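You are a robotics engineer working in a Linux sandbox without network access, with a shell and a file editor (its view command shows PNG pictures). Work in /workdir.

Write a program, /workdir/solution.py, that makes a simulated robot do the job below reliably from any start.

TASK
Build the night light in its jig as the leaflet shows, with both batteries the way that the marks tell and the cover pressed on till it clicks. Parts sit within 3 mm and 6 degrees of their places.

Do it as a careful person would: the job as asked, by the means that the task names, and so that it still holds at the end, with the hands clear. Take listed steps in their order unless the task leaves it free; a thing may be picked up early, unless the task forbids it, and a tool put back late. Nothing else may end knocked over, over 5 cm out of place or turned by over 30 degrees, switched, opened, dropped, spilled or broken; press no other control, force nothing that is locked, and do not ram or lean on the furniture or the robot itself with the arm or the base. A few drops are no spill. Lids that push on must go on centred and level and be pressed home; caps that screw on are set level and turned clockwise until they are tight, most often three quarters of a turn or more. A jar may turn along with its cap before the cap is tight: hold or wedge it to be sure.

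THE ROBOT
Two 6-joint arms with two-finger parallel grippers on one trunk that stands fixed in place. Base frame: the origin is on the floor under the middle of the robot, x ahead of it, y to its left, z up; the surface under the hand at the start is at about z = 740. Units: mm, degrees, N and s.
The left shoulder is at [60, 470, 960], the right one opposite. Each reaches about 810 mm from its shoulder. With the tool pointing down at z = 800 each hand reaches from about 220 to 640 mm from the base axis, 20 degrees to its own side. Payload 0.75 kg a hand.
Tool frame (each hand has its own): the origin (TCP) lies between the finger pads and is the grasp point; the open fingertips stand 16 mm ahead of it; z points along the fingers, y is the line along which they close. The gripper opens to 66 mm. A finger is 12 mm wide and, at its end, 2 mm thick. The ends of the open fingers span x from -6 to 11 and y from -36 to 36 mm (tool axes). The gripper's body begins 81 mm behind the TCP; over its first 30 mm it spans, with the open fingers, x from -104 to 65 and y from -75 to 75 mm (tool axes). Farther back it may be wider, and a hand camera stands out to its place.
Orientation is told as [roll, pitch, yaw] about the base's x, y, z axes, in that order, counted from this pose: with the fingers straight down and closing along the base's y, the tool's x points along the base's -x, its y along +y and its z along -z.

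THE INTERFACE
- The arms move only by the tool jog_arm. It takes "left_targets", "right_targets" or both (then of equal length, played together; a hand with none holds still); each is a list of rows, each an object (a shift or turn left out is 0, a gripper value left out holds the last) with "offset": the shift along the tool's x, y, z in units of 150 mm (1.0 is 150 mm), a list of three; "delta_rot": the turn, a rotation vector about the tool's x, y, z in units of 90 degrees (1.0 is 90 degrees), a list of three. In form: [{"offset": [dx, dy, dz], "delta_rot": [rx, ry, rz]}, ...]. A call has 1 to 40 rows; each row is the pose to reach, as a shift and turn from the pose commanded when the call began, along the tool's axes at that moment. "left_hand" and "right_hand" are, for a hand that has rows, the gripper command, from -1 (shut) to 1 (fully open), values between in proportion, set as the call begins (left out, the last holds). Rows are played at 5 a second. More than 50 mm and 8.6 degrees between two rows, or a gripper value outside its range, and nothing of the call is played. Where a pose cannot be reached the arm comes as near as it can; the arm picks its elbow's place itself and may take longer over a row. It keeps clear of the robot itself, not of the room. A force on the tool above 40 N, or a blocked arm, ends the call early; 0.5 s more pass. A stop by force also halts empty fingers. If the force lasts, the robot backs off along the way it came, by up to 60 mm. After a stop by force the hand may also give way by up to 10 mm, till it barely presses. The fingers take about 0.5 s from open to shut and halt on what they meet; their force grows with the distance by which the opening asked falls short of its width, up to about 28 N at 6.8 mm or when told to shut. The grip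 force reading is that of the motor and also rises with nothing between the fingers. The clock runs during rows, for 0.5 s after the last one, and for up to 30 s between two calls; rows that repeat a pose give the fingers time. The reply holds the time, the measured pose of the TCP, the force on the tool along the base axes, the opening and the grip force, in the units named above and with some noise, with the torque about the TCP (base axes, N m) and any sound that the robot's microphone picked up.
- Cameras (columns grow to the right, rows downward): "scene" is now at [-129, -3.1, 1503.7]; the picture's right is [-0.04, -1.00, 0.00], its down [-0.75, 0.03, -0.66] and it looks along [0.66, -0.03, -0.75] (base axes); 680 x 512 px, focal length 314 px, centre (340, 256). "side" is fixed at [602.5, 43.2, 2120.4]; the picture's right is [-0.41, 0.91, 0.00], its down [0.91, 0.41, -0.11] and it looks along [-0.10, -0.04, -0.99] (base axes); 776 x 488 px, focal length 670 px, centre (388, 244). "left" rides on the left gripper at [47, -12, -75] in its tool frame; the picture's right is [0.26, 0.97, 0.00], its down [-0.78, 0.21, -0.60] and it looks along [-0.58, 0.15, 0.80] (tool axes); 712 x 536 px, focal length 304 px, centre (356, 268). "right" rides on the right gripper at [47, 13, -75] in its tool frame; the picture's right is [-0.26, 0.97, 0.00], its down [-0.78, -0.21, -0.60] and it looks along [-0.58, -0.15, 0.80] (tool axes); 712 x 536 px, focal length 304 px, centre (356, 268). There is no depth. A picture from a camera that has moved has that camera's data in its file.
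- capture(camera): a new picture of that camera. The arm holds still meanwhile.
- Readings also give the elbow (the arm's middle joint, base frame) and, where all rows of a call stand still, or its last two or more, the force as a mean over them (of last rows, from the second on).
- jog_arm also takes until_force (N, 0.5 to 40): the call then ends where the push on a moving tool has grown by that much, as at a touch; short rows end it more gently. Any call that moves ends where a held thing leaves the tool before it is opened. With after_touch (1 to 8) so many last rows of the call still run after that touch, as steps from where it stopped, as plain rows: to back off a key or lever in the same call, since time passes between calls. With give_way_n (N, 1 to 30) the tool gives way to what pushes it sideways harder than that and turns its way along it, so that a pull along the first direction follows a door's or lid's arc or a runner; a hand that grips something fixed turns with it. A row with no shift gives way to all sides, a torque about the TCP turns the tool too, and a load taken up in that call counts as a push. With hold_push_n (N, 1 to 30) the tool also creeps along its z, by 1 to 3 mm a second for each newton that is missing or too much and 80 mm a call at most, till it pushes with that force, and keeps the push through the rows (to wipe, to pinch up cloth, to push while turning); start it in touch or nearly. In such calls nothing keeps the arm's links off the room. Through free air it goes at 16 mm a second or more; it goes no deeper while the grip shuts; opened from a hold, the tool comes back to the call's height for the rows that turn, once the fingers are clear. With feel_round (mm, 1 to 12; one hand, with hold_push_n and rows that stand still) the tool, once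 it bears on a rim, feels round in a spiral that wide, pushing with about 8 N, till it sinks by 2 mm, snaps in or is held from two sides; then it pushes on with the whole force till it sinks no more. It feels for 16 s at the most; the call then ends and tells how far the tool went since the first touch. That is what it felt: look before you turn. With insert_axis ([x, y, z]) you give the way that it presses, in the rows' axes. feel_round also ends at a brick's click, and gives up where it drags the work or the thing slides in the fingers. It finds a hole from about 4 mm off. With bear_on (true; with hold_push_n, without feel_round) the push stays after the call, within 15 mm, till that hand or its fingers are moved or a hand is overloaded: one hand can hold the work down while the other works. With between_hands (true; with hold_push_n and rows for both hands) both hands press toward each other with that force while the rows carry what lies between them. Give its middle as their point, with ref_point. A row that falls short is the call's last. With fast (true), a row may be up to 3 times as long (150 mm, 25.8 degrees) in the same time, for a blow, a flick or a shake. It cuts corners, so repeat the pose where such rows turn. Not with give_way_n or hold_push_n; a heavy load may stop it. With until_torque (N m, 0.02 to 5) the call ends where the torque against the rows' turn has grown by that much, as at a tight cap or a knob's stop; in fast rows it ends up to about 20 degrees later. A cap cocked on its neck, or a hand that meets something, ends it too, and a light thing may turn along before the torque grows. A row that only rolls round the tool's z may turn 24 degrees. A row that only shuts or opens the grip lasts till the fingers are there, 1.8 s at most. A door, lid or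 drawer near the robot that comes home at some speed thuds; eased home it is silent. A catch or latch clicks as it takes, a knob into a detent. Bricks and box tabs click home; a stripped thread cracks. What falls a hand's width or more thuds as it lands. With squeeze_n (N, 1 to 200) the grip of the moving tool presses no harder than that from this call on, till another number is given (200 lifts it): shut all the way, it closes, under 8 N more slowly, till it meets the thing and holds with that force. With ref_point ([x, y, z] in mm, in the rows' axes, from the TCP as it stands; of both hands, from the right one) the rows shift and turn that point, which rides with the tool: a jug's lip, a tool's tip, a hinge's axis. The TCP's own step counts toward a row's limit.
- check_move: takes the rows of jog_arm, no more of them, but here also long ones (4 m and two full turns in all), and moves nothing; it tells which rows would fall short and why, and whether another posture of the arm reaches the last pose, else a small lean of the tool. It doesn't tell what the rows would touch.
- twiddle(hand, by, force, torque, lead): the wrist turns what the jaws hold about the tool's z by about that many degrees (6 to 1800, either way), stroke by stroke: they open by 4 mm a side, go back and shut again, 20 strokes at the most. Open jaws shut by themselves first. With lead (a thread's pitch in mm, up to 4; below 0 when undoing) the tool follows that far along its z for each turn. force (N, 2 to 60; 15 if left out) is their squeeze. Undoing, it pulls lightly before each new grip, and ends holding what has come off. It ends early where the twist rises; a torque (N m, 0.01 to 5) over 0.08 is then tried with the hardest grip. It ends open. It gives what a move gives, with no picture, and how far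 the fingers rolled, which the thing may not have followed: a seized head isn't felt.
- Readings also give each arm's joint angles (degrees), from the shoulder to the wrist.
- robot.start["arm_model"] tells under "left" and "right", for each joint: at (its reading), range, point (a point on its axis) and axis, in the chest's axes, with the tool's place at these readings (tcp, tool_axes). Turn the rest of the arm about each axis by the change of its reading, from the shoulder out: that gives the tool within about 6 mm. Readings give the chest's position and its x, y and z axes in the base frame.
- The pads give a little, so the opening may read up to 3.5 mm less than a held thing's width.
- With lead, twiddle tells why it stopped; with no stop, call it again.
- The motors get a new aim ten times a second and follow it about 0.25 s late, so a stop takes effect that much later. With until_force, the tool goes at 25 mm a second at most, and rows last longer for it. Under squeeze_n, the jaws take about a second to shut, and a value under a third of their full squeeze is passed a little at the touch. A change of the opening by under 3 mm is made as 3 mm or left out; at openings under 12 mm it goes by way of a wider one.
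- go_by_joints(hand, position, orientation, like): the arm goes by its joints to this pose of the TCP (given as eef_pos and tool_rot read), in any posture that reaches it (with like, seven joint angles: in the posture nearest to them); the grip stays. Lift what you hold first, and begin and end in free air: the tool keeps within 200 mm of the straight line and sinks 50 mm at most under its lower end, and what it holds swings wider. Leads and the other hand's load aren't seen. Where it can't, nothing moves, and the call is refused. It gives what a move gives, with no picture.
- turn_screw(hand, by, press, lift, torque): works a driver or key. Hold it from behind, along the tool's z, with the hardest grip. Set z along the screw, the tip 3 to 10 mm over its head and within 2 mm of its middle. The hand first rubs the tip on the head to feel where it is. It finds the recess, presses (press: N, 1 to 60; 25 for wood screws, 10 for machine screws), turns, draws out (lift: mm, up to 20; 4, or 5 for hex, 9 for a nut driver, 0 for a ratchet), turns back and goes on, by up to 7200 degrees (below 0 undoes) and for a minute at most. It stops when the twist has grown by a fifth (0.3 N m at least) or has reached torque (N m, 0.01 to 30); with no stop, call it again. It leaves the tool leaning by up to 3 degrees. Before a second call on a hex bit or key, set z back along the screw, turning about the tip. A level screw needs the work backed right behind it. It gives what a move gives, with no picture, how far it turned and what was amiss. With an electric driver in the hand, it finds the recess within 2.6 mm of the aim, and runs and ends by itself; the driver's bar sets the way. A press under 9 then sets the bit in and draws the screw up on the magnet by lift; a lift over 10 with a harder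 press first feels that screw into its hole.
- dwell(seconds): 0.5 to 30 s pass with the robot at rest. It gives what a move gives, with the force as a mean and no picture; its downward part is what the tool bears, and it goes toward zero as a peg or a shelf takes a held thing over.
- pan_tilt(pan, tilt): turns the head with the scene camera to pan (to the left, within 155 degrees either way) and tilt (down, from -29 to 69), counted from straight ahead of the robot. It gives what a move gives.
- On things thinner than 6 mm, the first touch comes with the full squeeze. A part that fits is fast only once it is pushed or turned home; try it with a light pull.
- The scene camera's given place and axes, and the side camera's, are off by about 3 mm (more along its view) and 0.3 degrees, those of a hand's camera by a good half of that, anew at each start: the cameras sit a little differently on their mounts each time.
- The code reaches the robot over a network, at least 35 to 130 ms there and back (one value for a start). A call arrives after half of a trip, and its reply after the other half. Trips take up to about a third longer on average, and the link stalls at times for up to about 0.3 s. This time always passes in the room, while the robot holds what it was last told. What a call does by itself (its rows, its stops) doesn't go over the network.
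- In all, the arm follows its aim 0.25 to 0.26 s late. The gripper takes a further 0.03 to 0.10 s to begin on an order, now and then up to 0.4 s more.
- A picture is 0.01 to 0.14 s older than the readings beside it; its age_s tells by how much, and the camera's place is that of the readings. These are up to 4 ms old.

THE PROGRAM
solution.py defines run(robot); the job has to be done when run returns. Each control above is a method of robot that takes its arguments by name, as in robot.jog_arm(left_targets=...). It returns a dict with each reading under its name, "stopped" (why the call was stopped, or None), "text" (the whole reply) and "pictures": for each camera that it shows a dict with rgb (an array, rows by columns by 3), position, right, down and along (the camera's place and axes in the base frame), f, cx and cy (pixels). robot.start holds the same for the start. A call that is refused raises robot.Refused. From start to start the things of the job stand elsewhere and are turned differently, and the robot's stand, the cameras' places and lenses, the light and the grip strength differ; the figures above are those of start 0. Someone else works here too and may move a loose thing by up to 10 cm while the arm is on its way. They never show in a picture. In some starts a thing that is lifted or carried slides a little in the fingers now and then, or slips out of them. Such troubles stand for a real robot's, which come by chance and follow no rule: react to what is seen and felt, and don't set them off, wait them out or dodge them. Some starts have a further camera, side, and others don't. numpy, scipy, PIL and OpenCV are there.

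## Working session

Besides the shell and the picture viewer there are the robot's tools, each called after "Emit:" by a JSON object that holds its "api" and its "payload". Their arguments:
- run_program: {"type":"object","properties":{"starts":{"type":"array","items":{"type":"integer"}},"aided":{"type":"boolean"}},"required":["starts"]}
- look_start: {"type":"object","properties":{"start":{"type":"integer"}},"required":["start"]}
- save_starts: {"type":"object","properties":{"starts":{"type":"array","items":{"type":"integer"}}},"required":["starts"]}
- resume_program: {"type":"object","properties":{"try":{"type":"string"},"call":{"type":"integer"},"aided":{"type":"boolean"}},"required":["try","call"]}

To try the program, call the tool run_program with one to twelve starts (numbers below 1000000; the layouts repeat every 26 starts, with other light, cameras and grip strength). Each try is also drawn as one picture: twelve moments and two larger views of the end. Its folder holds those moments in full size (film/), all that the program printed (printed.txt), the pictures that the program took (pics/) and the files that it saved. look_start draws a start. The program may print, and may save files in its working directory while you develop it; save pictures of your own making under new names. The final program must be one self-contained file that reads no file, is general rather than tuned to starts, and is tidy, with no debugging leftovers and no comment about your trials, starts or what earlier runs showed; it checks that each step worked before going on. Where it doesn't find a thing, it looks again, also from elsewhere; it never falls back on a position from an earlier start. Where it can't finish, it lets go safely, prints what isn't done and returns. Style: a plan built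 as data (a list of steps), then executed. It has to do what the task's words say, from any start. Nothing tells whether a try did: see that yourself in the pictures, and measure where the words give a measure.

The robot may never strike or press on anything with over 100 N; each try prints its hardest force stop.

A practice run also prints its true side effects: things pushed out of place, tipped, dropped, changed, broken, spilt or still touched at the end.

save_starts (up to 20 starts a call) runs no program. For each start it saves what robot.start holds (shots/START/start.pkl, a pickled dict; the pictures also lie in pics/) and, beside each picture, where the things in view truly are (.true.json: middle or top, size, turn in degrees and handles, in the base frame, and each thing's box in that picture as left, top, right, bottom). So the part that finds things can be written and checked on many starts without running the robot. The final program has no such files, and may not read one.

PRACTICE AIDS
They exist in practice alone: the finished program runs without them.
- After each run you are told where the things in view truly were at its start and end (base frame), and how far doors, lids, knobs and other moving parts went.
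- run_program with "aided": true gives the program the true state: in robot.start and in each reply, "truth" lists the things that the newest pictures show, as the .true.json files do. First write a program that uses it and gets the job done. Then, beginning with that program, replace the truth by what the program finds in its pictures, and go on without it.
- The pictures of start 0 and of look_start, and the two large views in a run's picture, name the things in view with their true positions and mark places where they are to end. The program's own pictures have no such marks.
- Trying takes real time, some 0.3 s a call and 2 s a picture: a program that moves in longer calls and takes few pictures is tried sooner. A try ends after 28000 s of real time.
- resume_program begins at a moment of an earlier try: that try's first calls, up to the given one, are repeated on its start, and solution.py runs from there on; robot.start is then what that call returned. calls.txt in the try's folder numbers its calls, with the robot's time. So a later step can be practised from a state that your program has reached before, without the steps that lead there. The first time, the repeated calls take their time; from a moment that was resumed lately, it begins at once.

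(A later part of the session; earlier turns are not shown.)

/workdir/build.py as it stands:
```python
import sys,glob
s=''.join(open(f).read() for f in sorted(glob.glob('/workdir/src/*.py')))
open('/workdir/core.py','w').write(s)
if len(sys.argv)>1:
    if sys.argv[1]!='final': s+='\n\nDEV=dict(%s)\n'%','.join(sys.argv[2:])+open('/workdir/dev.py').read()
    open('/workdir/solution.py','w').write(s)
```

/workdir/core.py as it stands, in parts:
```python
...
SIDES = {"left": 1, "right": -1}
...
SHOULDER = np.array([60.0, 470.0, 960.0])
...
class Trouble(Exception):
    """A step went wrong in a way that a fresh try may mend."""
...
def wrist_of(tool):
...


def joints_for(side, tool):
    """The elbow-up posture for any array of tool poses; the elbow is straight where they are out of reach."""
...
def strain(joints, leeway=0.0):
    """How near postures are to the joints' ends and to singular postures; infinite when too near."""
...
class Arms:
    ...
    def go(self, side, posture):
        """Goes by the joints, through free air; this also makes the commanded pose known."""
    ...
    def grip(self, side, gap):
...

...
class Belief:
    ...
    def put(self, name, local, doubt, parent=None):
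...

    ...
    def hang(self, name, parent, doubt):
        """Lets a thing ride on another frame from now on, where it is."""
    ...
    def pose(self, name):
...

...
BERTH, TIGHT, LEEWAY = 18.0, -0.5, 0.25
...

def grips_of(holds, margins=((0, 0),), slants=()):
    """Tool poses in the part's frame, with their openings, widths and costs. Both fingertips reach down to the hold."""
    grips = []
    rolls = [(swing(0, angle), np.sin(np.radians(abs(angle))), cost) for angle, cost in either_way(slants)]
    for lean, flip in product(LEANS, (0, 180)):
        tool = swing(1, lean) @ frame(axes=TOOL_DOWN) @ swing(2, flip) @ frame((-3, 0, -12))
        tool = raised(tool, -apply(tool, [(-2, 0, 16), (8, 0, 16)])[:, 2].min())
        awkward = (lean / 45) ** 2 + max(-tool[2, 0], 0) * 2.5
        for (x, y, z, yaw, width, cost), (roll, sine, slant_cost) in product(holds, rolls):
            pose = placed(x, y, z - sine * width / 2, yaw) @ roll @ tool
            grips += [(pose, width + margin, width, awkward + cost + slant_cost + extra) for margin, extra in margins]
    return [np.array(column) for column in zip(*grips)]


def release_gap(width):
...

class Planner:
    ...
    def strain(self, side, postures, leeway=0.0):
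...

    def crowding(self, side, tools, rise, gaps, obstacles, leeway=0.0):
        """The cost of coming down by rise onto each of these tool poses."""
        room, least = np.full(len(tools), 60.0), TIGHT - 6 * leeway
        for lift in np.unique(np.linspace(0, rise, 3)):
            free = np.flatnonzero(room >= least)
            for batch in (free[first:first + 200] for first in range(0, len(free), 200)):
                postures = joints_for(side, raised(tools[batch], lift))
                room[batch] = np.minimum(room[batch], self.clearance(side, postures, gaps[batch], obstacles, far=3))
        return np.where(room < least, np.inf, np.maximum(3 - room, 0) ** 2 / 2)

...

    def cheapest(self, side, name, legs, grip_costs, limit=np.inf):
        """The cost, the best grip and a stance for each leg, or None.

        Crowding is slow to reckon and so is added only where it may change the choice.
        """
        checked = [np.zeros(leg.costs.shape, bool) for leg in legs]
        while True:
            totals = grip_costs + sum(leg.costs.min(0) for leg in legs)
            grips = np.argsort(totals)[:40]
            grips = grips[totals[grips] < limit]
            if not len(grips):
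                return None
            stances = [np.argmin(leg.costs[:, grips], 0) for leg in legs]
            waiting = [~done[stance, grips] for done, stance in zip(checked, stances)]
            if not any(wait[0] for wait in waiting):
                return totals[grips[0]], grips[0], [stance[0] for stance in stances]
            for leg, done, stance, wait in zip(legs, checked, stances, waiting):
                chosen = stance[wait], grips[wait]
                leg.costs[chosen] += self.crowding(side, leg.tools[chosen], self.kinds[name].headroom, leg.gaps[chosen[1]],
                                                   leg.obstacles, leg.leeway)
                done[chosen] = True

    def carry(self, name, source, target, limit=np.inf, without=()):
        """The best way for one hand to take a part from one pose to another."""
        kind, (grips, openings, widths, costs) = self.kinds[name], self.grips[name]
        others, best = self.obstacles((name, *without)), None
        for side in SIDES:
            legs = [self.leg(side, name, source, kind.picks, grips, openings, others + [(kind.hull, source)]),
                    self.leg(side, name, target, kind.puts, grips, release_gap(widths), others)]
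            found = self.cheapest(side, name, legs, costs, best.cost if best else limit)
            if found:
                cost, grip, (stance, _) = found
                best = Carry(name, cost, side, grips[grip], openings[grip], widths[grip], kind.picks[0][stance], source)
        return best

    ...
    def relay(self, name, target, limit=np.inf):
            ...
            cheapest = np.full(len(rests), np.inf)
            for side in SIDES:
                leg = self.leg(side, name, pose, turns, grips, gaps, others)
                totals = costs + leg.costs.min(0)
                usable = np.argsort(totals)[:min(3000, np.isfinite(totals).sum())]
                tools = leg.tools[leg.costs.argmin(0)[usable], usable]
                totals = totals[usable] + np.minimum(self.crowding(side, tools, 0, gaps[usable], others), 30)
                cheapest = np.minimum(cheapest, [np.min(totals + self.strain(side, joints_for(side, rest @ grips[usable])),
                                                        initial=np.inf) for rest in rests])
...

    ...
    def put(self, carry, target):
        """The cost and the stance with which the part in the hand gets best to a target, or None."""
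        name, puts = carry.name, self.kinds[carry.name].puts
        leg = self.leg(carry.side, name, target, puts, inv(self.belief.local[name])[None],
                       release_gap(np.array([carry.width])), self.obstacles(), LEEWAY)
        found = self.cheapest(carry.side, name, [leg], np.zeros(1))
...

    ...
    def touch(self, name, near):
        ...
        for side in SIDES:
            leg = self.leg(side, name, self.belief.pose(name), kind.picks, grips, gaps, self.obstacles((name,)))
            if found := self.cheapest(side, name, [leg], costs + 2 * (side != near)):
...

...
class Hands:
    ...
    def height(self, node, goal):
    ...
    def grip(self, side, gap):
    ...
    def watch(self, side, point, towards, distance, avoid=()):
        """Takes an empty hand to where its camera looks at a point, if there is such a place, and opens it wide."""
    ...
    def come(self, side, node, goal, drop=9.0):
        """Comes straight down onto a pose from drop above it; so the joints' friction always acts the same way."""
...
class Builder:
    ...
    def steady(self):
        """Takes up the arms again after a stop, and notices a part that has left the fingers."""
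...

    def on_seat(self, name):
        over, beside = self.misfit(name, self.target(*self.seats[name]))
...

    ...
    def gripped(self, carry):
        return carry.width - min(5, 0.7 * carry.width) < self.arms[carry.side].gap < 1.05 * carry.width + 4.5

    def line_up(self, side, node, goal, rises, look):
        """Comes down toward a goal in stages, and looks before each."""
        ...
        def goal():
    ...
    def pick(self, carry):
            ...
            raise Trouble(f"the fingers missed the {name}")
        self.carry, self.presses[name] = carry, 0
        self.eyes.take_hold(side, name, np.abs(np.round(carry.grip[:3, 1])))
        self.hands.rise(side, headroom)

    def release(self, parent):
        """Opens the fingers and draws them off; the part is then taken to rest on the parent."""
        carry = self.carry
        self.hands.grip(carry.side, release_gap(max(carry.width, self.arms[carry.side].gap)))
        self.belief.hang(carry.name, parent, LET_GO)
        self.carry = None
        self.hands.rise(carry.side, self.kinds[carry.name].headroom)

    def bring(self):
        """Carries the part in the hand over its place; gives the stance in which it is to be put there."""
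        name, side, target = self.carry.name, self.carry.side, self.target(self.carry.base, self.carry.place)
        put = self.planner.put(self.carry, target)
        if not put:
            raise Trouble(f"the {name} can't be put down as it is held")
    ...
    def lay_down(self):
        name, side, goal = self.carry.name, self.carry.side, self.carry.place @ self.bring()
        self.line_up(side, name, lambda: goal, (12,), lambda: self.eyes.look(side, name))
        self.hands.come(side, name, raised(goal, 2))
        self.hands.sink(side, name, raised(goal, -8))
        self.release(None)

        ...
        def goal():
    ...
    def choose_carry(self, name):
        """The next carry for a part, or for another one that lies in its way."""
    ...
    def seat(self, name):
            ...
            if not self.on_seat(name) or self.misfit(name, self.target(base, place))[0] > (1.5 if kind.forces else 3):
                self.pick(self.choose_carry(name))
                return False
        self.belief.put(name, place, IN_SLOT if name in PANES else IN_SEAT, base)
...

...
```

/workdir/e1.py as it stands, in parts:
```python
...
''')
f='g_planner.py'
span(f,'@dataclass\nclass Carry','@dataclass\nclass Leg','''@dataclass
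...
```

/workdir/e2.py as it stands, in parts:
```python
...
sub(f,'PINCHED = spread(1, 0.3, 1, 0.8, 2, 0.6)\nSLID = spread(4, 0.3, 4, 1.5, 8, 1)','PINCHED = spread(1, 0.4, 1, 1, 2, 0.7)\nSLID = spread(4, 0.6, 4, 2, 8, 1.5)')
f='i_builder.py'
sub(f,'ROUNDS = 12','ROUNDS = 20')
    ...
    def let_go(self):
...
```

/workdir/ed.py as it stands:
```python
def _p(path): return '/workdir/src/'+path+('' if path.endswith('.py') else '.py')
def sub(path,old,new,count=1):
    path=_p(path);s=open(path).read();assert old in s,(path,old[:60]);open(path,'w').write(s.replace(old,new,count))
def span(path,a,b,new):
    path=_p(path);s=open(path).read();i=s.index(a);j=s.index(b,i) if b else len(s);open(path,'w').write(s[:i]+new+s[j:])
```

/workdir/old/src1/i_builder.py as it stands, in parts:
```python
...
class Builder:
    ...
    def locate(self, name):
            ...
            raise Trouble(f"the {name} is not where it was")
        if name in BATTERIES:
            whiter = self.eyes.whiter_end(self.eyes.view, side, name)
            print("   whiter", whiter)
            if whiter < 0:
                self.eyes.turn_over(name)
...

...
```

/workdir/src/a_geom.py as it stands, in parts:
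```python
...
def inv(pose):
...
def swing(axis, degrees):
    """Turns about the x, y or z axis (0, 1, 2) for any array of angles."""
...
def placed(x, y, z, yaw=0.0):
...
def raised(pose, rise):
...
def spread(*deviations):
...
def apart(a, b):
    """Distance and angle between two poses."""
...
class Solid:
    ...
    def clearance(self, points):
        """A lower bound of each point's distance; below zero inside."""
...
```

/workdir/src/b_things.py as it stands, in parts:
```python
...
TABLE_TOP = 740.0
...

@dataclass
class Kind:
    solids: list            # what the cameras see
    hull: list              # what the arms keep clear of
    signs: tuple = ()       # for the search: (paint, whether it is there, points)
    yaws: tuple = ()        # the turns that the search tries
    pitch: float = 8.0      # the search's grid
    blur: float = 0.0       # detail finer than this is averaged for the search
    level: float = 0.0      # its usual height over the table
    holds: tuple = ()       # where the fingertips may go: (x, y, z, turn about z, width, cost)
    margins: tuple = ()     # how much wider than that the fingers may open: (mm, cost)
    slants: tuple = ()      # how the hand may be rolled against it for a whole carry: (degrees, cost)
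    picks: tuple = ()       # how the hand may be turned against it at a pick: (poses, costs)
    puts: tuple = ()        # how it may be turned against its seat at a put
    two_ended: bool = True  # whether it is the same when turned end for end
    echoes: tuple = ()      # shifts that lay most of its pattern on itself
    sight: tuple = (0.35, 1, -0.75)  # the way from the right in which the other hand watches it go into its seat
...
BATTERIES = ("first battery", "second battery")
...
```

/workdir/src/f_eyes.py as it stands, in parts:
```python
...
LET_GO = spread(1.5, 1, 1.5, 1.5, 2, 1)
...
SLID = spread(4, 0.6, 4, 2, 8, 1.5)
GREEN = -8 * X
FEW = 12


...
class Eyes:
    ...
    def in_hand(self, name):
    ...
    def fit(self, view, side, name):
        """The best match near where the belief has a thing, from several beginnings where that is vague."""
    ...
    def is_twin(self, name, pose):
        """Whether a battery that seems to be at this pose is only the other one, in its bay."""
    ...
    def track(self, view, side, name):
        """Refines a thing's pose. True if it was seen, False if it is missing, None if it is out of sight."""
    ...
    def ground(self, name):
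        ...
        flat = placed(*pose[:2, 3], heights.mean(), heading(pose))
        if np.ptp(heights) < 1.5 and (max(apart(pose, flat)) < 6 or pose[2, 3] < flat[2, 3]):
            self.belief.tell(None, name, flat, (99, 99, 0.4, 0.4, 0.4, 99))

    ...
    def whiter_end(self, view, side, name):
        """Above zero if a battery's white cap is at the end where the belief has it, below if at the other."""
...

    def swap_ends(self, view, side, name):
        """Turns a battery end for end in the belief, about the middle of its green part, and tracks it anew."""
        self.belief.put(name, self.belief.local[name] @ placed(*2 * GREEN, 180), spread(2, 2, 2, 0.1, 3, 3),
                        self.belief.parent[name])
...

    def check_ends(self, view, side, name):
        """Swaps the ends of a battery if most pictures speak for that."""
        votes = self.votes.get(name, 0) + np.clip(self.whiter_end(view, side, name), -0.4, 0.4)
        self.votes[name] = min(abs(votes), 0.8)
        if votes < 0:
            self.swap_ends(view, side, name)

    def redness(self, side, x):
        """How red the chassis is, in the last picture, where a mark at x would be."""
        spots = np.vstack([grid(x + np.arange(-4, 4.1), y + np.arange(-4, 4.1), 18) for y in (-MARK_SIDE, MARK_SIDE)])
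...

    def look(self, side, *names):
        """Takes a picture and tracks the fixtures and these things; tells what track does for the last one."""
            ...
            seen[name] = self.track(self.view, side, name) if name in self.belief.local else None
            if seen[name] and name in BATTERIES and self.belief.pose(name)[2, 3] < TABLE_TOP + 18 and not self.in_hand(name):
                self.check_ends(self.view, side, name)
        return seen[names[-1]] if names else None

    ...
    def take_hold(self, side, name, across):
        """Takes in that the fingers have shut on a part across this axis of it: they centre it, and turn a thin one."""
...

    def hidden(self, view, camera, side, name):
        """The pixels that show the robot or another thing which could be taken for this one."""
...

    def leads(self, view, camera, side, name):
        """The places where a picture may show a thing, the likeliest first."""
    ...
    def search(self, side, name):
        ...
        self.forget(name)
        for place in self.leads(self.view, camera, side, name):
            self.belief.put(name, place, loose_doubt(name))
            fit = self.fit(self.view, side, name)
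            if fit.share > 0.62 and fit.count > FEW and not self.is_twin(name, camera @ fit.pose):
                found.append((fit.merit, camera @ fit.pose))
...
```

View /workdir/v/m.png

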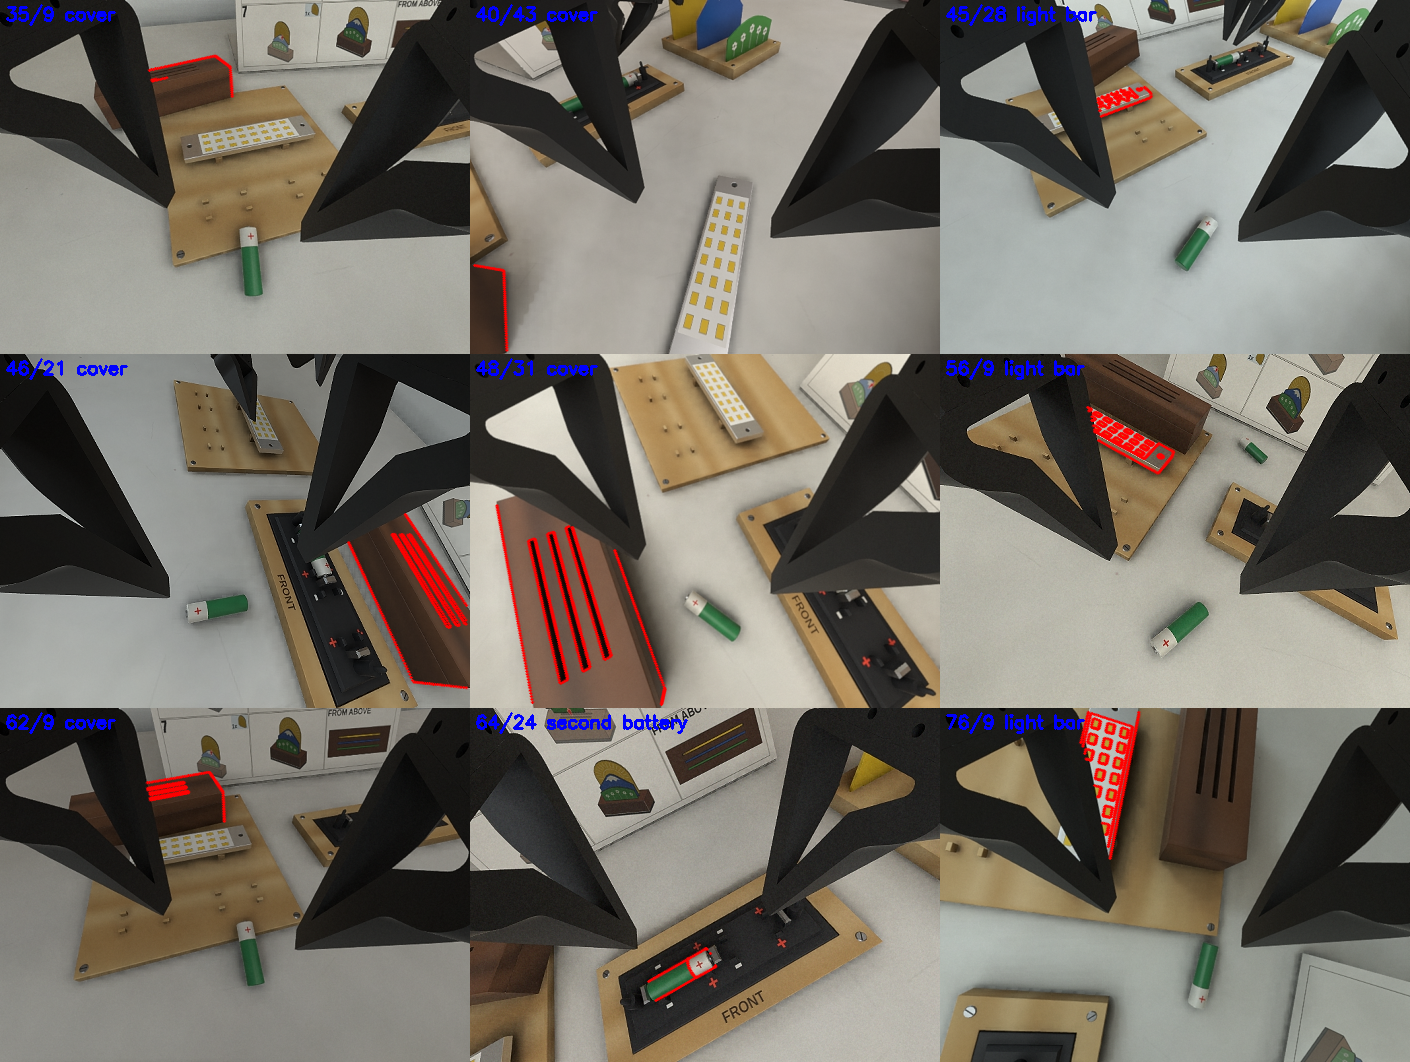

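```bash
cd /workdir && python - <<'E'
from ed import *
sub('f_eyes','''            if fit.share > 0.62 and fit.count > FEW and not self.is_twin(name, camera @ fit.pose):''','''            size = self.kinds[name].solids[0].radius * self.view.f / np.linalg.norm(fit.pose[:3, 3])
            if fit.share > 0.62 and fit.count > max(FEW, size / 2) and not self.is_twin(name, camera @ fit.pose):''')
# in-hand swap
sub('f_eyes','''            if seen[name] and name in BATTERIES and self.belief.pose(name)[2, 3] < TABLE_TOP + 18 and not self.in_hand(name):
                self.check_ends(self.view, side, name)
''','''            if name in BATTERIES and seen[name] and self.belief.pose(name)[2, 3] < TABLE_TOP + 18 and not self.in_hand(name):
                self.check_ends(self.view, side, name)
''')
# planner: shut fingers
span('g_planner','@dataclass\nclass Leg','def grips_of','''@dataclass
class Leg:
    """One end of a carry: for each stance and grip the tool's pose and its cost.

    For each grip, the fingers have to miss the obstacles while open to the gap, and the others once shut to the width.
    """
    tools: np.ndarray
    costs: np.ndarray
    gaps: np.ndarray
    widths: np.ndarray
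    obstacles: list
    others: list
    leeway: float


''')
span('g_planner','    def crowding(','    def cheapest(','''    def crowding(self, side, leg, stances, grips, rise):
        """The cost of coming down by rise onto each of these choices of a leg, and of shutting the fingers there."""
        tools, room, least = leg.tools[stances, grips], np.full(len(grips), 60.0), TIGHT - 6 * leg.leeway
        checks = [(lift, leg.gaps, leg.obstacles, 0) for lift in np.unique(np.linspace(0, rise, 3))]
        for lift, gaps, obstacles, slack in checks + [(0, leg.widths, leg.others, 0.5)] * (rise > 0):
            free = np.flatnonzero(room >= least)
            for batch in (free[first:first + 200] for first in range(0, len(free), 200)):
                postures = joints_for(side, raised(tools[batch], lift))
                found = self.clearance(side, postures, gaps[grips[batch]], obstacles, far=3)
                room[batch] = np.minimum(room[batch], found + slack)
        return np.where(room < least, np.inf, np.maximum(3 - room, 0) ** 2 / 2)

    def leg(self, side, name, pose, stances, grips, gaps, widths, others, own=(), leeway=0.0):
        turns, costs = stances
        tools = pose @ turns[:, None] @ grips
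        strains = [[self.strain(side, joints_for(side, raised(row, rise)), leeway) for row in tools]
                   for rise in (0, self.kinds[name].headroom)]
        dislike = sum(5 * np.exp(-np.sum((wrist_of(tools) - wrist)[..., :2] ** 2, -1) / 30 ** 2) for wrist in self.shunned[side])
        return Leg(tools, costs[:, None] + np.maximum(*strains) + dislike, gaps, widths, others + list(own), others, leeway)

''')
sub('g_planner','''                leg.costs[chosen] += self.crowding(side, leg.tools[chosen], self.kinds[name].headroom, leg.gaps[chosen[1]],
                                                   leg.obstacles, leg.leeway)
''','''                leg.costs[chosen] += self.crowding(side, leg, *chosen, self.kinds[name].headroom)
''')
sub('g_planner','''            legs = [self.leg(side, name, source, kind.picks, grips, openings, others + [(kind.hull, source)]),
                    self.leg(side, name, target, kind.puts, grips, release_gap(widths), others)]''','''            legs = [self.leg(side, name, source, kind.picks, grips, openings, widths, others, [(kind.hull, source)]),
                    self.leg(side, name, target, kind.puts, grips, release_gap(widths), widths, others)]''')
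sub('g_planner','''                leg = self.leg(side, name, pose, turns, grips, gaps, others)
''','''                leg = self.leg(side, name, pose, turns, grips, gaps, widths, others)
''')
sub('g_planner','''                tools = leg.tools[leg.costs.argmin(0)[usable], usable]
                totals = totals[usable] + np.minimum(self.crowding(side, tools, 0, gaps[usable], others), 30)
''','''                totals = totals[usable] + np.minimum(self.crowding(side, leg, leg.costs.argmin(0)[usable], usable, 0), 30)
''')
sub('g_planner','''        name, puts = carry.name, self.kinds[carry.name].puts
        leg = self.leg(carry.side, name, target, puts, inv(self.belief.local[name])[None],
                       release_gap(np.array([carry.width])), self.obstacles(), LEEWAY)''','''        name, puts, widths = carry.name, self.kinds[carry.name].puts, np.array([carry.width])
        leg = self.leg(carry.side, name, target, puts, inv(self.belief.local[name])[None], release_gap(widths), widths,
                       self.obstacles(), leeway=LEEWAY)''')
sub('g_planner','''kind.picks, grips, gaps, self.obstacles((name,)))''','''kind.picks, grips, gaps, gaps, self.obstacles((name,)))''')
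# builder
sub('i_builder','''        return carry.width - min(5, 0.7 * carry.width) < self.arms[carry.side].gap < 1.05 * carry.width + 4.5
''','''        widest = carry.width / (1 - carry.grip[2, 1] ** 2) + 2.5
        return carry.width - min(5, 0.7 * carry.width) < self.arms[carry.side].gap < widest
''')
sub('i_builder','''        self.carry, self.presses[name] = carry, 0
        self.eyes.take_hold(side, name, np.abs(np.round(carry.grip[:3, 1])))
        self.hands.rise(side, headroom)
''','''        self.carry, self.presses[name] = carry, 0
        self.eyes.take_hold(side, name, np.abs(np.round(carry.grip[:3, 1])))
        self.lift(carry)

    def lift(self, carry):
        """Draws the part in the hand straight up. If it binds, the arm eases and tries again; if it sticks, it is let go."""
        top = raised(self.belief.pose(carry.name), self.kinds[carry.name].headroom)
        for _ in range(2):
            try:
                return self.hands.rise(carry.side, -self.hands.height(carry.name, top))
            except Trouble:
                self.steady()
                if not self.carry:
                    raise
        self.release(None)
        raise Trouble(f"the {carry.name} sticks")
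''')
sub('i_builder','''        name, side, goal = self.carry.name, self.carry.side, self.carry.place @ self.bring()
        self.line_up(side, name, lambda: goal, (12,), lambda: self.eyes.look(side, name))
        self.hands.come(side, name, raised(goal, 2))
''','''        name, side, goal = self.carry.name, self.carry.side, self.carry.place @ self.bring()
        self.eyes.look(side, name)
        goal[:2, 3] += np.clip(self.belief.pose(name)[:2, 3] - goal[:2, 3], -12, 12)
        self.hands.come(side, name, raised(goal, 2), 14)
''')
sub('i_builder','''    def on_seat(self, name):''','''    def tell_ends(self, name):
        """Has each hand in turn look at a battery, till it is plain which end is the white one."""
        point = self.belief.pose(name)[:3, 3]
        for side in sorted(SIDES, key=lambda side: SIDES[side] * point[1]):
            if self.eyes.votes.get(name, 0) < 0.1:
                self.hands.watch(side, point, self.belief.pose(name)[:3, 0] * np.sign(self.belief.pose(name)[0, 0]) - Z, 220)
                self.eyes.look(side, name)

    def on_seat(self, name):''')
sub('i_builder','''                self.pick(self.choose_carry(name))
''','''                if name in BATTERIES:
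                    self.tell_ends(name)
                self.pick(self.choose_carry(name))
''')
E
python build.py; grep -n "leg(" t_plan.py offline.py
```

```text
t_plan.py:7:    leg=p.leg(c.side,c.name,goal,p.kinds[c.name].puts,c.grip[None],release_gap(np.array([c.width])),p.obstacles((c.name,)))
```

```bash
cd /workdir && python - <<'E'
from ed import *
sub('f_eyes','''(max(apart(pose, flat)) < 6 or pose[2, 3] < flat[2, 3]):''','''pose[2, 3] < flat[2, 3] + 6 and apart(pose, flat)[1] < 6:''')
sub('f_eyes','''    def hidden(self, view''','''    def let_go(self, name, parent):
        """Takes in that a part now rests on the parent. A battery is round, so its z is taken to point up."""
        self.belief.hang(name, parent, LET_GO)
        if name in BATTERIES:
            roll = np.degrees(np.arctan2(*self.belief.pose(name)[2, 1:3]))
            self.belief.local[name] = self.belief.local[name] @ swing(0, -roll)
            self.votes[name] = min(self.votes.get(name, 0), 0.15)

    def hidden(self, view''')
sub('i_builder','self.belief.hang(carry.name, parent, LET_GO)','self.eyes.let_go(carry.name, parent)')
sub('f_eyes','self.belief.local[name] @ placed(*2 * GREEN, 180), spread','self.belief.local[name] @ END_FOR_END, spread')
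sub('f_eyes','GREEN = -8 * X\n','GREEN = -8 * X\nEND_FOR_END = placed(*2 * GREEN, 180)\n')
span('f_eyes','    def swap_ends(','    def redness(','''    def check_ends(self, view, side, name):
        """Swaps the ends of a battery in the belief if most pictures speak for that; its green part stays in place."""
        votes = self.votes.get(name, 0) + np.clip(self.whiter_end(view, side, name), -0.4, 0.4)
        self.votes[name] = min(abs(votes), 0.8)
        if votes < 0:
            self.belief.put(name, self.belief.local[name] @ END_FOR_END, spread(2, 2, 2, 0.1, 3, 3), self.belief.parent[name])
            self.track(view, side, name)

''')
sub('f_eyes','''        for place in self.leads(self.view, camera, side, name):
''','''        places = self.leads(self.view, camera, side, name)
        for place in places + [place @ END_FOR_END for place in places if name in BATTERIES]:
''')
sub('i_builder','''        point = self.belief.pose(name)[:3, 3]
        for side in sorted(SIDES, key=lambda side: SIDES[side] * point[1]):
            if self.eyes.votes.get(name, 0) < 0.1:
                self.hands.watch(side, point, self.belief.pose(name)[:3, 0] * np.sign(self.belief.pose(name)[0, 0]) - Z, 220)
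''','''        axis, _, _, point = self.belief.pose(name)[:3].T
        for side in sorted(SIDES, key=lambda side: SIDES[side] * point[1]):
            if self.eyes.votes.get(name, 0) < 0.1:
                self.hands.watch(side, point, axis * np.sign(axis @ (point - SHOULDER * [1, SIDES[side], 1])) - 1.5 * Z, 200)
''')
E
sed -i 's/release_gap(np.array(\[c.width\])),p.obstacles/release_gap(np.array([c.width])),np.array([c.width]),p.obstacles/' t_plan.py
python build.py; (timeout 560 python t_plan.py 0 1 2 3 4 5 6 7 8 9 10 11 12 > v/p1.txt 2>&1 & timeout 560 python t_plan.py 13 14 15 16 17 18 19 20 21 22 23 24 25 > v/p2.txt 2>&1; wait); cat v/p1.txt v/p2.txt | cut -c1-230 | tr '\n' ' ' | sed 's/== /\n== /g; s/  */ /g' | grep -v ')\s*$' | cut -c1-700
```

```text
== 1 (540.0, -100.0) cover [ 643. -108.] 98 right w56/66 cost 28.7 along -47 z 27 lean 1 cam down roll 18 [64/39 > 41/83] 
== 4 (540.0, 0.0) second b [681. 96.] 64 NONE 
== 6 (590.0, 0.0) light ba [600. 260.] -90 left w36/47 cost 12.2 along -53 z 3 lean 45 cam up roll 6 [54/71 > 65/45] cover [670. 260.] -90 left w56/66 cost 12.5 along -70 z 26 lean 36 cam up roll 8 [64/42 > 62/44] sun pane [ 665. -250.] -90 right w3/20 cost 14.1 along 47 z 97 lean -54 cam up roll 4 [65/38 > 61/37] 
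== 8 (590.0, -50.0) light ba [600. 210.] -90 left w36/47 cost 1.8 along -7 z 3 lean 12 cam up roll 0 REST [400. 60.] -90[60/46 > 44/83] -> right w36/47 cost 7.6 along 45 z 5 lean -42 cam down roll 0 [49/85 > 64/46] sun pane [ 665. -300.] -90 right w3/20 cost 8.4 along 27 z 92 lean -48 cam up roll 4 [64/38 > 61/36] 
== 12 (540.0, -100.0) cover [649. 140.] -109 left w56/66 cost 44.2 along -58 z 25 lean 42 cam up roll 23 [65/39 > 63/43] 
== 14 (590.0, -50.0) light ba [600. 210.] -90 left w36/47 cost 2.4 along -7 z 3 lean 12 cam down roll 0 REST [340. -60.] -60[61/45 > 55/61] -> right w36/47 cost 7.2 along 45 z 5 lean -42 cam down roll 0 [44/95 > 64/46] cover [454.6 209.1] 73 right w56/66 cost 9.0 along -70 z 30 lean 36 cam down roll 0 [65/45 > 61/47] sun pane [ 665. -300.] -90 right w3/20 cost 8.4 along 27 z 92 lean -48 cam up roll 4 [64/38 > 61/36] 
== 15 (590.0, -50.0) first ba [491. 163.] -173 left w14/25 cost 0.6 along 0 z -5 lean 0 cam up roll 0 REST [340. 120.] -150[49/70 > 37/96] -> right w14/25 cost 7.4 along 2 z -0 lean -36 cam down roll 0 [59/59 > 63/48] light ba [600. 210.] -90 left w36/47 cost 2.5 along -16 z 2 lean 6 cam up roll 0 REST [340. 180.] -90[62/43 > 28/115] -> right w36/47 cost 8.5 along 38 z 4 lean -36 cam down roll 0 [61/54 > 64/42] sun pane [ 665. -300.] -90 right w3/20 cost 8.4 along 27 z 92 lean -48 cam up roll 4 [64/38 > 61/36] 
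== 16 (540.0, 50.0) first ba [736. 304.] 103 left w50/61 cost 8.3 along -0 z 0 lean -42 cam down roll -6 REST [400. 120.] 0[64/53 > 38/108] -> left w14/25 cost 0.9 along 1 z -3 lean 18 cam up roll 0 [38/97 > 61/46] 
== 20 (540.0, -100.0) cover [ 643. -114.] -95 right w56/66 cost 9.2 along 45 z 28 lean -40 cam down roll 4 [65/44 > 47/79] 
== 24 (540.0, 0.0) first ba [656. 128.] -98 left w50/56 cost 11.6 along 0 z 0 lean 42 cam up roll -6 REST [340. 120.] 120[64/49 > 47/85] -> left w14/25 cost 1.9 along 2 z -2 lean 30 cam up roll 0 [59/58 > 60/52] 
```

```bash
cd /workdir && python build.py dev
```

```text
(no output)
```

Emit:
{"api": "run_program", "payload": {"starts": [62,64,76,66,37,43,80,81,82,83,84,85], "aided": true}}

```text
start 62: the program ran to its end; ended at 548 s after 299 calls; force stops 0; side effects: none; picture: runs/027_start62/film.png
truly, at the start (base frame, mm): light bar middle [550.0, 260.0, 759.0], turned -90.0 degrees; meadow pane middle [485.0, -250.0, 776.0], turned -90.0 degrees; mountain pane middle [550.0, -250.0, 795.0], turned -90.0 degrees; sun pane middle [615.0, -250.0, 814.0], turned -90.0 degrees; battery middle [442.0, 35.0, 747.0], turned 23.0 degrees; battery middle [420.0, 221.0, 752.0], turned -5.0 degrees; wooden cover middle [618.0, 288.0, 769.0], turned 96.0 degrees; night light chassis middle [540.0, 0.0, 764.0], turned -90.0 degrees
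truly, at the end (base frame, mm): light bar middle [541.0, 0.0, 777.0], turned -90.0 degrees; meadow pane middle [528.0, 0.0, 815.0], turned -90.0 degrees; mountain pane middle [540.0, 0.0, 834.0], turned -90.0 degrees; sun pane middle [552.0, 0.0, 852.0], turned -90.0 degrees; battery middle [540.0, -29.0, 765.0], turned -90.0 degrees; battery middle [540.0, 29.0, 766.0], turned -90.0 degrees; wooden cover middle [540.0, 0.0, 775.0], turned 90.0 degrees
The night light is built.
calls 299 pictures 108 real 982 cpu 68 MB 243

start 64: the program ran to its end; ended at 637 s after 359 calls; force stops 0; side effects: none; picture: runs/027_start64/film.png
truly, at the start (base frame, mm): light bar middle [550.0, 160.0, 759.0], turned -90.0 degrees; meadow pane middle [485.0, -350.0, 776.0], turned -90.0 degrees; mountain pane middle [550.0, -350.0, 795.0], turned -90.0 degrees; sun pane middle [615.0, -350.0, 814.0], turned -90.0 degrees; battery middle [572.0, 321.0, 747.0], turned -75.0 degrees; battery middle [477.0, -157.0, 747.0], turned 61.0 degrees; wooden cover middle [649.0, 140.0, 769.0], turned -109.0 degrees; night light chassis middle [540.0, -100.0, 764.0], turned -90.0 degrees
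truly, at the end (base frame, mm): light bar middle [540.0, -100.0, 777.0], turned -90.0 degrees; meadow pane middle [528.0, -100.0, 815.0], turned -90.0 degrees; mountain pane middle [540.0, -100.0, 834.0], turned -90.0 degrees; sun pane middle [547.0, -100.0, 852.0], turned -90.0 degrees; battery middle [540.0, -71.0, 765.0], turned -90.0 degrees; battery middle [540.0, -129.0, 765.0], turned -90.0 degrees; wooden cover middle [540.0, -100.0, 775.0], turned 90.0 degrees
The night light is built.
calls 359 pictures 126 real 1089 cpu 54 MB 264

start 76: the program ran to its end; ended at 551 s after 328 calls; force stops 0; side effects: none; picture: runs/027_start76/film.png
truly, at the start (base frame, mm): light bar middle [550.0, 260.0, 759.0], turned -90.0 degrees; meadow pane middle [485.0, -250.0, 776.0], turned -90.0 degrees; mountain pane middle [550.0, -250.0, 795.0], turned -90.0 degrees; sun pane middle [615.0, -250.0, 814.0], turned -90.0 degrees; battery middle [428.0, 55.0, 747.0], turned -21.0 degrees; battery middle [656.0, 128.0, 747.0], turned -98.0 degrees; wooden cover middle [632.0, 301.0, 769.0], turned -89.0 degrees; night light chassis middle [540.0, 0.0, 764.0], turned -90.0 degrees
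truly, at the end (base frame, mm): light bar middle [540.0, 0.0, 777.0], turned -90.0 degrees; meadow pane middle [528.0, 0.0, 815.0], turned -90.0 degrees; mountain pane middle [540.0, 0.0, 834.0], turned -90.0 degrees; sun pane middle [552.0, 0.0, 852.0], turned -90.0 degrees; battery middle [540.0, -29.0, 766.0], turned -91.0 degrees; battery middle [540.0, 29.0, 765.0], turned -90.0 degrees; wooden cover middle [540.0, 0.0, 775.0], turned -90.0 degrees
The night light is built.
calls 328 pictures 116 real 954 cpu 37 MB 232

start 66: the program ran to its end; ended at 685 s after 393 calls; force stops 0; side effects: none; picture: runs/027_start66/film.png
truly, at the start (base frame, mm): light bar middle [600.0, 210.0, 759.0], turned -90.0 degrees; meadow pane middle [535.0, -300.0, 776.0], turned -90.0 degrees; mountain pane middle [600.0, -300.0, 795.0], turned -90.0 degrees; sun pane middle [665.0, -300.0, 814.0], turned -90.0 degrees; battery middle [446.0, -53.0, 747.0], turned 100.0 degrees; battery middle [662.0, 211.0, 755.0], turned -12.0 degrees; wooden cover middle [454.0, 207.0, 766.0], turned 73.0 degrees; night light chassis middle [590.0, -50.0, 764.0], turned -90.0 degrees
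truly, at the end (base frame, mm): light bar middle [590.0, -50.0, 777.0], turned -91.0 degrees; meadow pane middle [578.0, -51.0, 815.0], turned -90.0 degrees; mountain pane middle [590.0, -50.0, 834.0], turned -91.0 degrees; sun pane middle [599.0, -49.0, 852.0], turned -90.0 degrees; battery middle [590.0, -79.0, 765.0], turned -91.0 degrees; battery middle [590.0, -21.0, 765.0], turned -90.0 degrees; wooden cover middle [590.0, -50.0, 775.0], turned -90.0 degrees
The night light is built.
calls 393 pictures 137 real 1166 cpu 68 MB 271

start 37: the program ran to its end; ended at 574 s after 336 calls; force stops 0; side effects: none; picture: runs/027_start37/film.png
truly, at the start (base frame, mm): light bar middle [550.0, 260.0, 759.0], turned -90.0 degrees; meadow pane middle [485.0, -250.0, 776.0], turned -90.0 degrees; mountain pane middle [550.0, -250.0, 795.0], turned -90.0 degrees; sun pane middle [615.0, -250.0, 814.0], turned -90.0 degrees; battery middle [385.0, 226.0, 747.0], turned 133.0 degrees; battery middle [487.0, -14.0, 747.0], turned 94.0 degrees; wooden cover middle [404.0, 104.0, 766.0], turned 43.0 degrees; night light chassis middle [540.0, 0.0, 764.0], turned -90.0 degrees
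truly, at the end (base frame, mm): light bar middle [540.0, 0.0, 777.0], turned -90.0 degrees; meadow pane middle [529.0, 0.0, 815.0], turned -90.0 degrees; mountain pane middle [541.0, 0.0, 834.0], turned -90.0 degrees; sun pane middle [552.0, 0.0, 852.0], turned -90.0 degrees; battery middle [540.0, 29.0, 765.0], turned -90.0 degrees; battery middle [541.0, -29.0, 765.0], turned -90.0 degrees; wooden cover middle [540.0, 0.0, 775.0], turned 90.0 degrees
The night light is built.
calls 336 pictures 118 real 1005 cpu 35 MB 243

start 43: the program ran to its end; ended at 553 s after 310 calls; force stops 0; side effects: none; picture: runs/027_start43/film.png
truly, at the start (base frame, mm): light bar middle [550.0, 160.0, 759.0], turned -90.0 degrees; meadow pane middle [485.0, -350.0, 776.0], turned -90.0 degrees; mountain pane middle [550.0, -350.0, 795.0], turned -90.0 degrees; sun pane middle [615.0, -350.0, 814.0], turned -90.0 degrees; battery middle [418.0, -95.0, 747.0], turned 117.0 degrees; battery middle [613.0, -197.0, 747.0], turned 142.0 degrees; wooden cover middle [553.0, 342.0, 761.0], turned 2.0 degrees; night light chassis middle [540.0, -100.0, 764.0], turned -90.0 degrees
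truly, at the end (base frame, mm): light bar middle [540.0, -100.0, 777.0], turned -90.0 degrees; meadow pane middle [529.0, -100.0, 815.0], turned -90.0 degrees; mountain pane middle [540.0, -99.0, 834.0], turned -90.0 degrees; sun pane middle [552.0, -99.0, 852.0], turned -90.0 degrees; battery middle [540.0, -71.0, 765.0], turned -90.0 degrees; battery middle [540.0, -129.0, 765.0], turned -90.0 degrees; wooden cover middle [540.0, -100.0, 775.0], turned -90.0 degrees
The night light is built.
calls 310 pictures 111 real 930 cpu 48 MB 258

start 80: the program ran to its end; ended at 542 s after 315 calls; force stops 0; side effects: none; picture: runs/027_start80/film.png
truly, at the start (base frame, mm): light bar middle [550.0, 260.0, 759.0], turned -90.0 degrees; meadow pane middle [485.0, -250.0, 776.0], turned -90.0 degrees; mountain pane middle [550.0, -250.0, 795.0], turned -90.0 degrees; sun pane middle [615.0, -250.0, 814.0], turned -90.0 degrees; battery middle [532.0, 146.0, 747.0], turned 170.0 degrees; battery middle [478.0, 407.0, 747.0], turned -132.0 degrees; wooden cover middle [654.0, 302.0, 769.0], turned -111.0 degrees; night light chassis middle [540.0, 0.0, 764.0], turned -90.0 degrees
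truly, at the end (base frame, mm): light bar middle [540.0, -1.0, 777.0], turned -90.0 degrees; meadow pane middle [528.0, -1.0, 815.0], turned -90.0 degrees; mountain pane middle [540.0, -1.0, 834.0], turned -90.0 degrees; sun pane middle [552.0, 0.0, 852.0], turned -90.0 degrees; battery middle [540.0, -29.0, 766.0], turned -90.0 degrees; battery middle [540.0, 29.0, 765.0], turned -90.0 degrees; wooden cover middle [540.0, 0.0, 775.0], turned -90.0 degrees
The night light is built.
calls 315 pictures 111 real 906 cpu 39 MB 257

start 81: the program ran to its end; ended at 585 s after 337 calls; force stops 0; side effects: none; picture: runs/027_start81/film.png
truly, at the start (base frame, mm): light bar middle [550.0, 160.0, 759.0], turned -90.0 degrees; meadow pane middle [485.0, -350.0, 776.0], turned -90.0 degrees; mountain pane middle [550.0, -350.0, 795.0], turned -90.0 degrees; sun pane middle [615.0, -350.0, 814.0], turned -90.0 degrees; battery middle [423.0, 218.0, 752.0], turned -3.0 degrees; battery middle [365.0, -81.0, 747.0], turned 43.0 degrees; wooden cover middle [680.0, 274.0, 765.0], turned -27.0 degrees; night light chassis middle [540.0, -100.0, 764.0], turned -90.0 degrees
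truly, at the end (base frame, mm): light bar middle [539.0, -99.0, 777.0], turned -90.0 degrees; meadow pane middle [527.0, -100.0, 815.0], turned -90.0 degrees; mountain pane middle [540.0, -100.0, 834.0], turned -90.0 degrees; sun pane middle [552.0, -100.0, 852.0], turned -90.0 degrees; battery middle [540.0, -71.0, 765.0], turned -91.0 degrees; battery middle [540.0, -129.0, 765.0], turned -90.0 degrees; wooden cover middle [540.0, -100.0, 775.0], turned 90.0 degrees
The night light is built.
calls 337 pictures 118 real 996 cpu 54 MB 264

start 82: the program ran to its end; ended at 579 s after 334 calls; force stops 0; side effects: none; picture: runs/027_start82/film.png
truly, at the start (base frame, mm): light bar middle [550.0, 260.0, 759.0], turned -90.0 degrees; meadow pane middle [485.0, -250.0, 776.0], turned -90.0 degrees; mountain pane middle [550.0, -250.0, 795.0], turned -90.0 degrees; sun pane middle [615.0, -250.0, 814.0], turned -90.0 degrees; battery middle [406.0, 96.0, 747.0], turned 153.0 degrees; battery middle [681.0, 96.0, 747.0], turned 64.0 degrees; wooden cover middle [620.0, 260.0, 769.0], turned -90.0 degrees
truly, at the end (base frame, mm): light bar middle [541.0, 0.0, 777.0], turned -90.0 degrees; meadow pane middle [529.0, 0.0, 815.0], turned -90.0 degrees; mountain pane middle [541.0, 0.0, 834.0], turned -90.0 degrees; sun pane middle [553.0, 1.0, 852.0], turned -90.0 degrees; battery middle [541.0, 29.0, 765.0], turned -89.0 degrees; battery middle [541.0, -29.0, 766.0], turned -90.0 degrees; wooden cover middle [540.0, 0.0, 775.0], turned 90.0 degrees
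The night light is built.
calls 334 pictures 118 real 975 cpu 42 MB 240

start 83: the program ran to its end; ended at 615 s after 331 calls; force stops 0; side effects: none; picture: runs/027_start83/film.png
truly, at the start (base frame, mm): light bar middle [550.0, 160.0, 759.0], turned -90.0 degrees; meadow pane middle [485.0, -350.0, 776.0], turned -90.0 degrees; mountain pane middle [550.0, -350.0, 795.0], turned -90.0 degrees; sun pane middle [615.0, -350.0, 814.0], turned -90.0 degrees; battery middle [406.0, -64.0, 747.0], turned 127.0 degrees; battery middle [362.0, 58.0, 747.0], turned -51.0 degrees; wooden cover middle [711.0, 208.0, 766.0], turned 144.0 degrees; night light chassis middle [540.0, -100.0, 764.0], turned -90.0 degrees
truly, at the end (base frame, mm): light bar middle [540.0, -100.0, 777.0], turned -90.0 degrees; meadow pane middle [529.0, -99.0, 815.0], turned -90.0 degrees; mountain pane middle [541.0, -99.0, 834.0], turned -90.0 degrees; sun pane middle [553.0, -100.0, 852.0], turned -90.0 degrees; battery middle [540.0, -129.0, 765.0], turned -90.0 degrees; battery middle [540.0, -71.0, 765.0], turned -90.0 degrees; wooden cover middle [540.0, -100.0, 775.0], turned -90.0 degrees
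The night light is built.
calls 331 pictures 117 real 1023 cpu 49 MB 263

start 84: the program ran to its end; ended at 903 s after 570 calls; force stops 0; side effects: none; picture: runs/027_start84/film.png
truly, at the start (base frame, mm): light bar middle [600.0, 260.0, 759.0], turned -90.0 degrees; meadow pane middle [535.0, -250.0, 776.0], turned -90.0 degrees; mountain pane middle [600.0, -250.0, 795.0], turned -90.0 degrees; sun pane middle [665.0, -250.0, 814.0], turned -90.0 degrees; battery middle [453.0, 90.0, 747.0], turned 44.0 degrees; battery middle [473.0, -106.0, 747.0], turned 133.0 degrees; wooden cover middle [670.0, 260.0, 769.0], turned -90.0 degrees; night light chassis middle [590.0, 0.0, 764.0], turned -90.0 degrees
truly, at the end (base frame, mm): light bar middle [590.0, 0.0, 777.0], turned -90.0 degrees; meadow pane middle [578.0, 0.0, 815.0], turned -90.0 degrees; mountain pane middle [593.0, 1.0, 834.0], turned -90.0 degrees; sun pane middle [600.0, 0.0, 852.0], turned -90.0 degrees; battery middle [590.0, 29.0, 765.0], turned -91.0 degrees; battery middle [590.0, -29.0, 765.0], turned -90.0 degrees; wooden cover middle [590.0, 0.0, 775.0], turned -90.0 degrees
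The night light is built.
calls 570 pictures 213 real 1668 cpu 77 MB 281

start 85: the program ran to its end; ended at 587 s after 328 calls; force stops 0; side effects: none; picture: runs/027_start85/film.png
truly, at the start (base frame, mm): light bar middle [550.0, 160.0, 759.0], turned -90.0 degrees; meadow pane middle [485.0, -350.0, 776.0], turned -90.0 degrees; mountain pane middle [550.0, -350.0, 795.0], turned -90.0 degrees; sun pane middle [615.0, -350.0, 814.0], turned -90.0 degrees; battery middle [372.0, -186.0, 747.0], turned -10.0 degrees; battery middle [477.0, -41.0, 747.0], turned 113.0 degrees; wooden cover middle [386.0, 92.0, 766.0], turned -25.0 degrees; night light chassis middle [540.0, -100.0, 764.0], turned -90.0 degrees
truly, at the end (base frame, mm): light bar middle [540.0, -99.0, 777.0], turned -90.0 degrees; meadow pane middle [529.0, -99.0, 815.0], turned -90.0 degrees; mountain pane middle [540.0, -100.0, 834.0], turned -90.0 degrees; sun pane middle [552.0, -99.0, 852.0], turned -90.0 degrees; battery middle [540.0, -129.0, 765.0], turned -90.0 degrees; battery middle [540.0, -71.0, 765.0], turned -89.0 degrees; wooden cover middle [540.0, -100.0, 775.0], turned 90.0 degrees
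The night light is built.
calls 328 pictures 115 real 956 cpu 44 MB 264
```

```bash
cd /workdir && ./sm.sh 027 | sed 's/| The night.*//' | cut -c1-900
```

```text
027_start37 [firs] L2. push+ [seco] R4e>rest R2. push- push- push- [ligh] L1.. [cove] L1. push+ [mead] R1. [moun] R1. [sun] R1. [withdraw] 
027_start43 [firs] R0. push+ [seco] R2r-6. push+ [ligh] L1>rest R1. [cove] L0>rest R0. push+ [mead] R0. [moun] R0. [sun] R0. [withdraw] 
027_start62 [firs] L2r6. push+ [seco] L5. push+ [ligh] L1>rest R2. [cove] L1 {#172 the left arm can't get there from where it stands}. push+ [mead] R1. [moun] R1. [sun] R1. [withdraw] 
027_start64 [firs] L0>rest R1. push+ [seco] R3r-6. push+ [ligh] L1>rest R1. [cove] L42r23 {#194 the cover can't be seen in the hand} {#198 the cover can't be seen in the hand} ASIDE <!#207 jog_arm stopped in row 6 (left hand): the held thing left the tool; the commanded pose is now the measur> {#207 the left arm was stopped: stopped in row 6 (left hand): the held thing left t} R1. push+ [mead] R0... [moun] R0.. [sun] R0. [withdraw] 
027_start66 [firs] L1>rest R9. push+ [seco] R7r-12. push+ [ligh] L2>rest R9. [cove] R9 <!#189 jog_arm stopped in row 8 (right hand): the held thing left the tool; the commanded pose is now the measu> {#189 the right arm was stopped: stopped in row 8 (right hand): the held thing left} srch(61 cover True) L0>rest R6r4. push+ [mead] R2. [moun] R3. R3.. [sun] R20r6. [withdraw] 
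027_start76 [firs] L12er6>rest L2. push+ [seco] L6r6. push- push+ [ligh] L2r3. [cove] L1. push+ [mead] R1. [moun] R1. [sun] R1 {#294 the sun pane can't be seen in the hand}... [withdraw] 
027_start80 [firs] L1. push+ [seco] L4er6>rest R2. push+ [ligh] L0. [cove] L4r4>rest L0. push+ [mead] R1. [moun] R1. [sun] R1. [withdraw] 
027_start81 [firs] L0>rest R0. push+ [seco] R0. push+ [ligh] L1>rest R1. [cove] L1>rest R0. push+ [mead] R0.. [moun] R0. [sun] R0. [withdraw] 
027_start82 [firs] L3. push+ [seco] L0>rest L21er-12>rest R1. push+ [ligh] L1. [cove] R1. push- push+ [mead] R1.. [moun] R1. [sun] R1. [withdraw] 
027_start83 [firs] R2r6. push+ [seco] R0. push- push+ [ligh] L1>rest R1. [cove] L1>rest R0. push+ [mead] R0. [moun] R0.. [sun] R0. [withdraw] 
027_start84 [firs] L5. push- push+ [seco] R6. push- push+ [ligh] L13r6. [cove] L13r8. push- push+ [mead] R6 {#232 the right arm can't get there from where it stands} {#232 the meadow pane can't be put down as it is held} ASIDE.......... {#294 the meadow pane does not go into its place}........ R9r-2. [moun] R7. R7. R6.. R6.. [sun] R17r4. [withdraw] 
027_start85 [firs] R4r-6. push- push+ [seco] R0. push+ [ligh] L1>rest R1. [cove] L0>rest R0. push+ [mead] R0. [moun] R0. [sun] R0. [withdraw] 
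```

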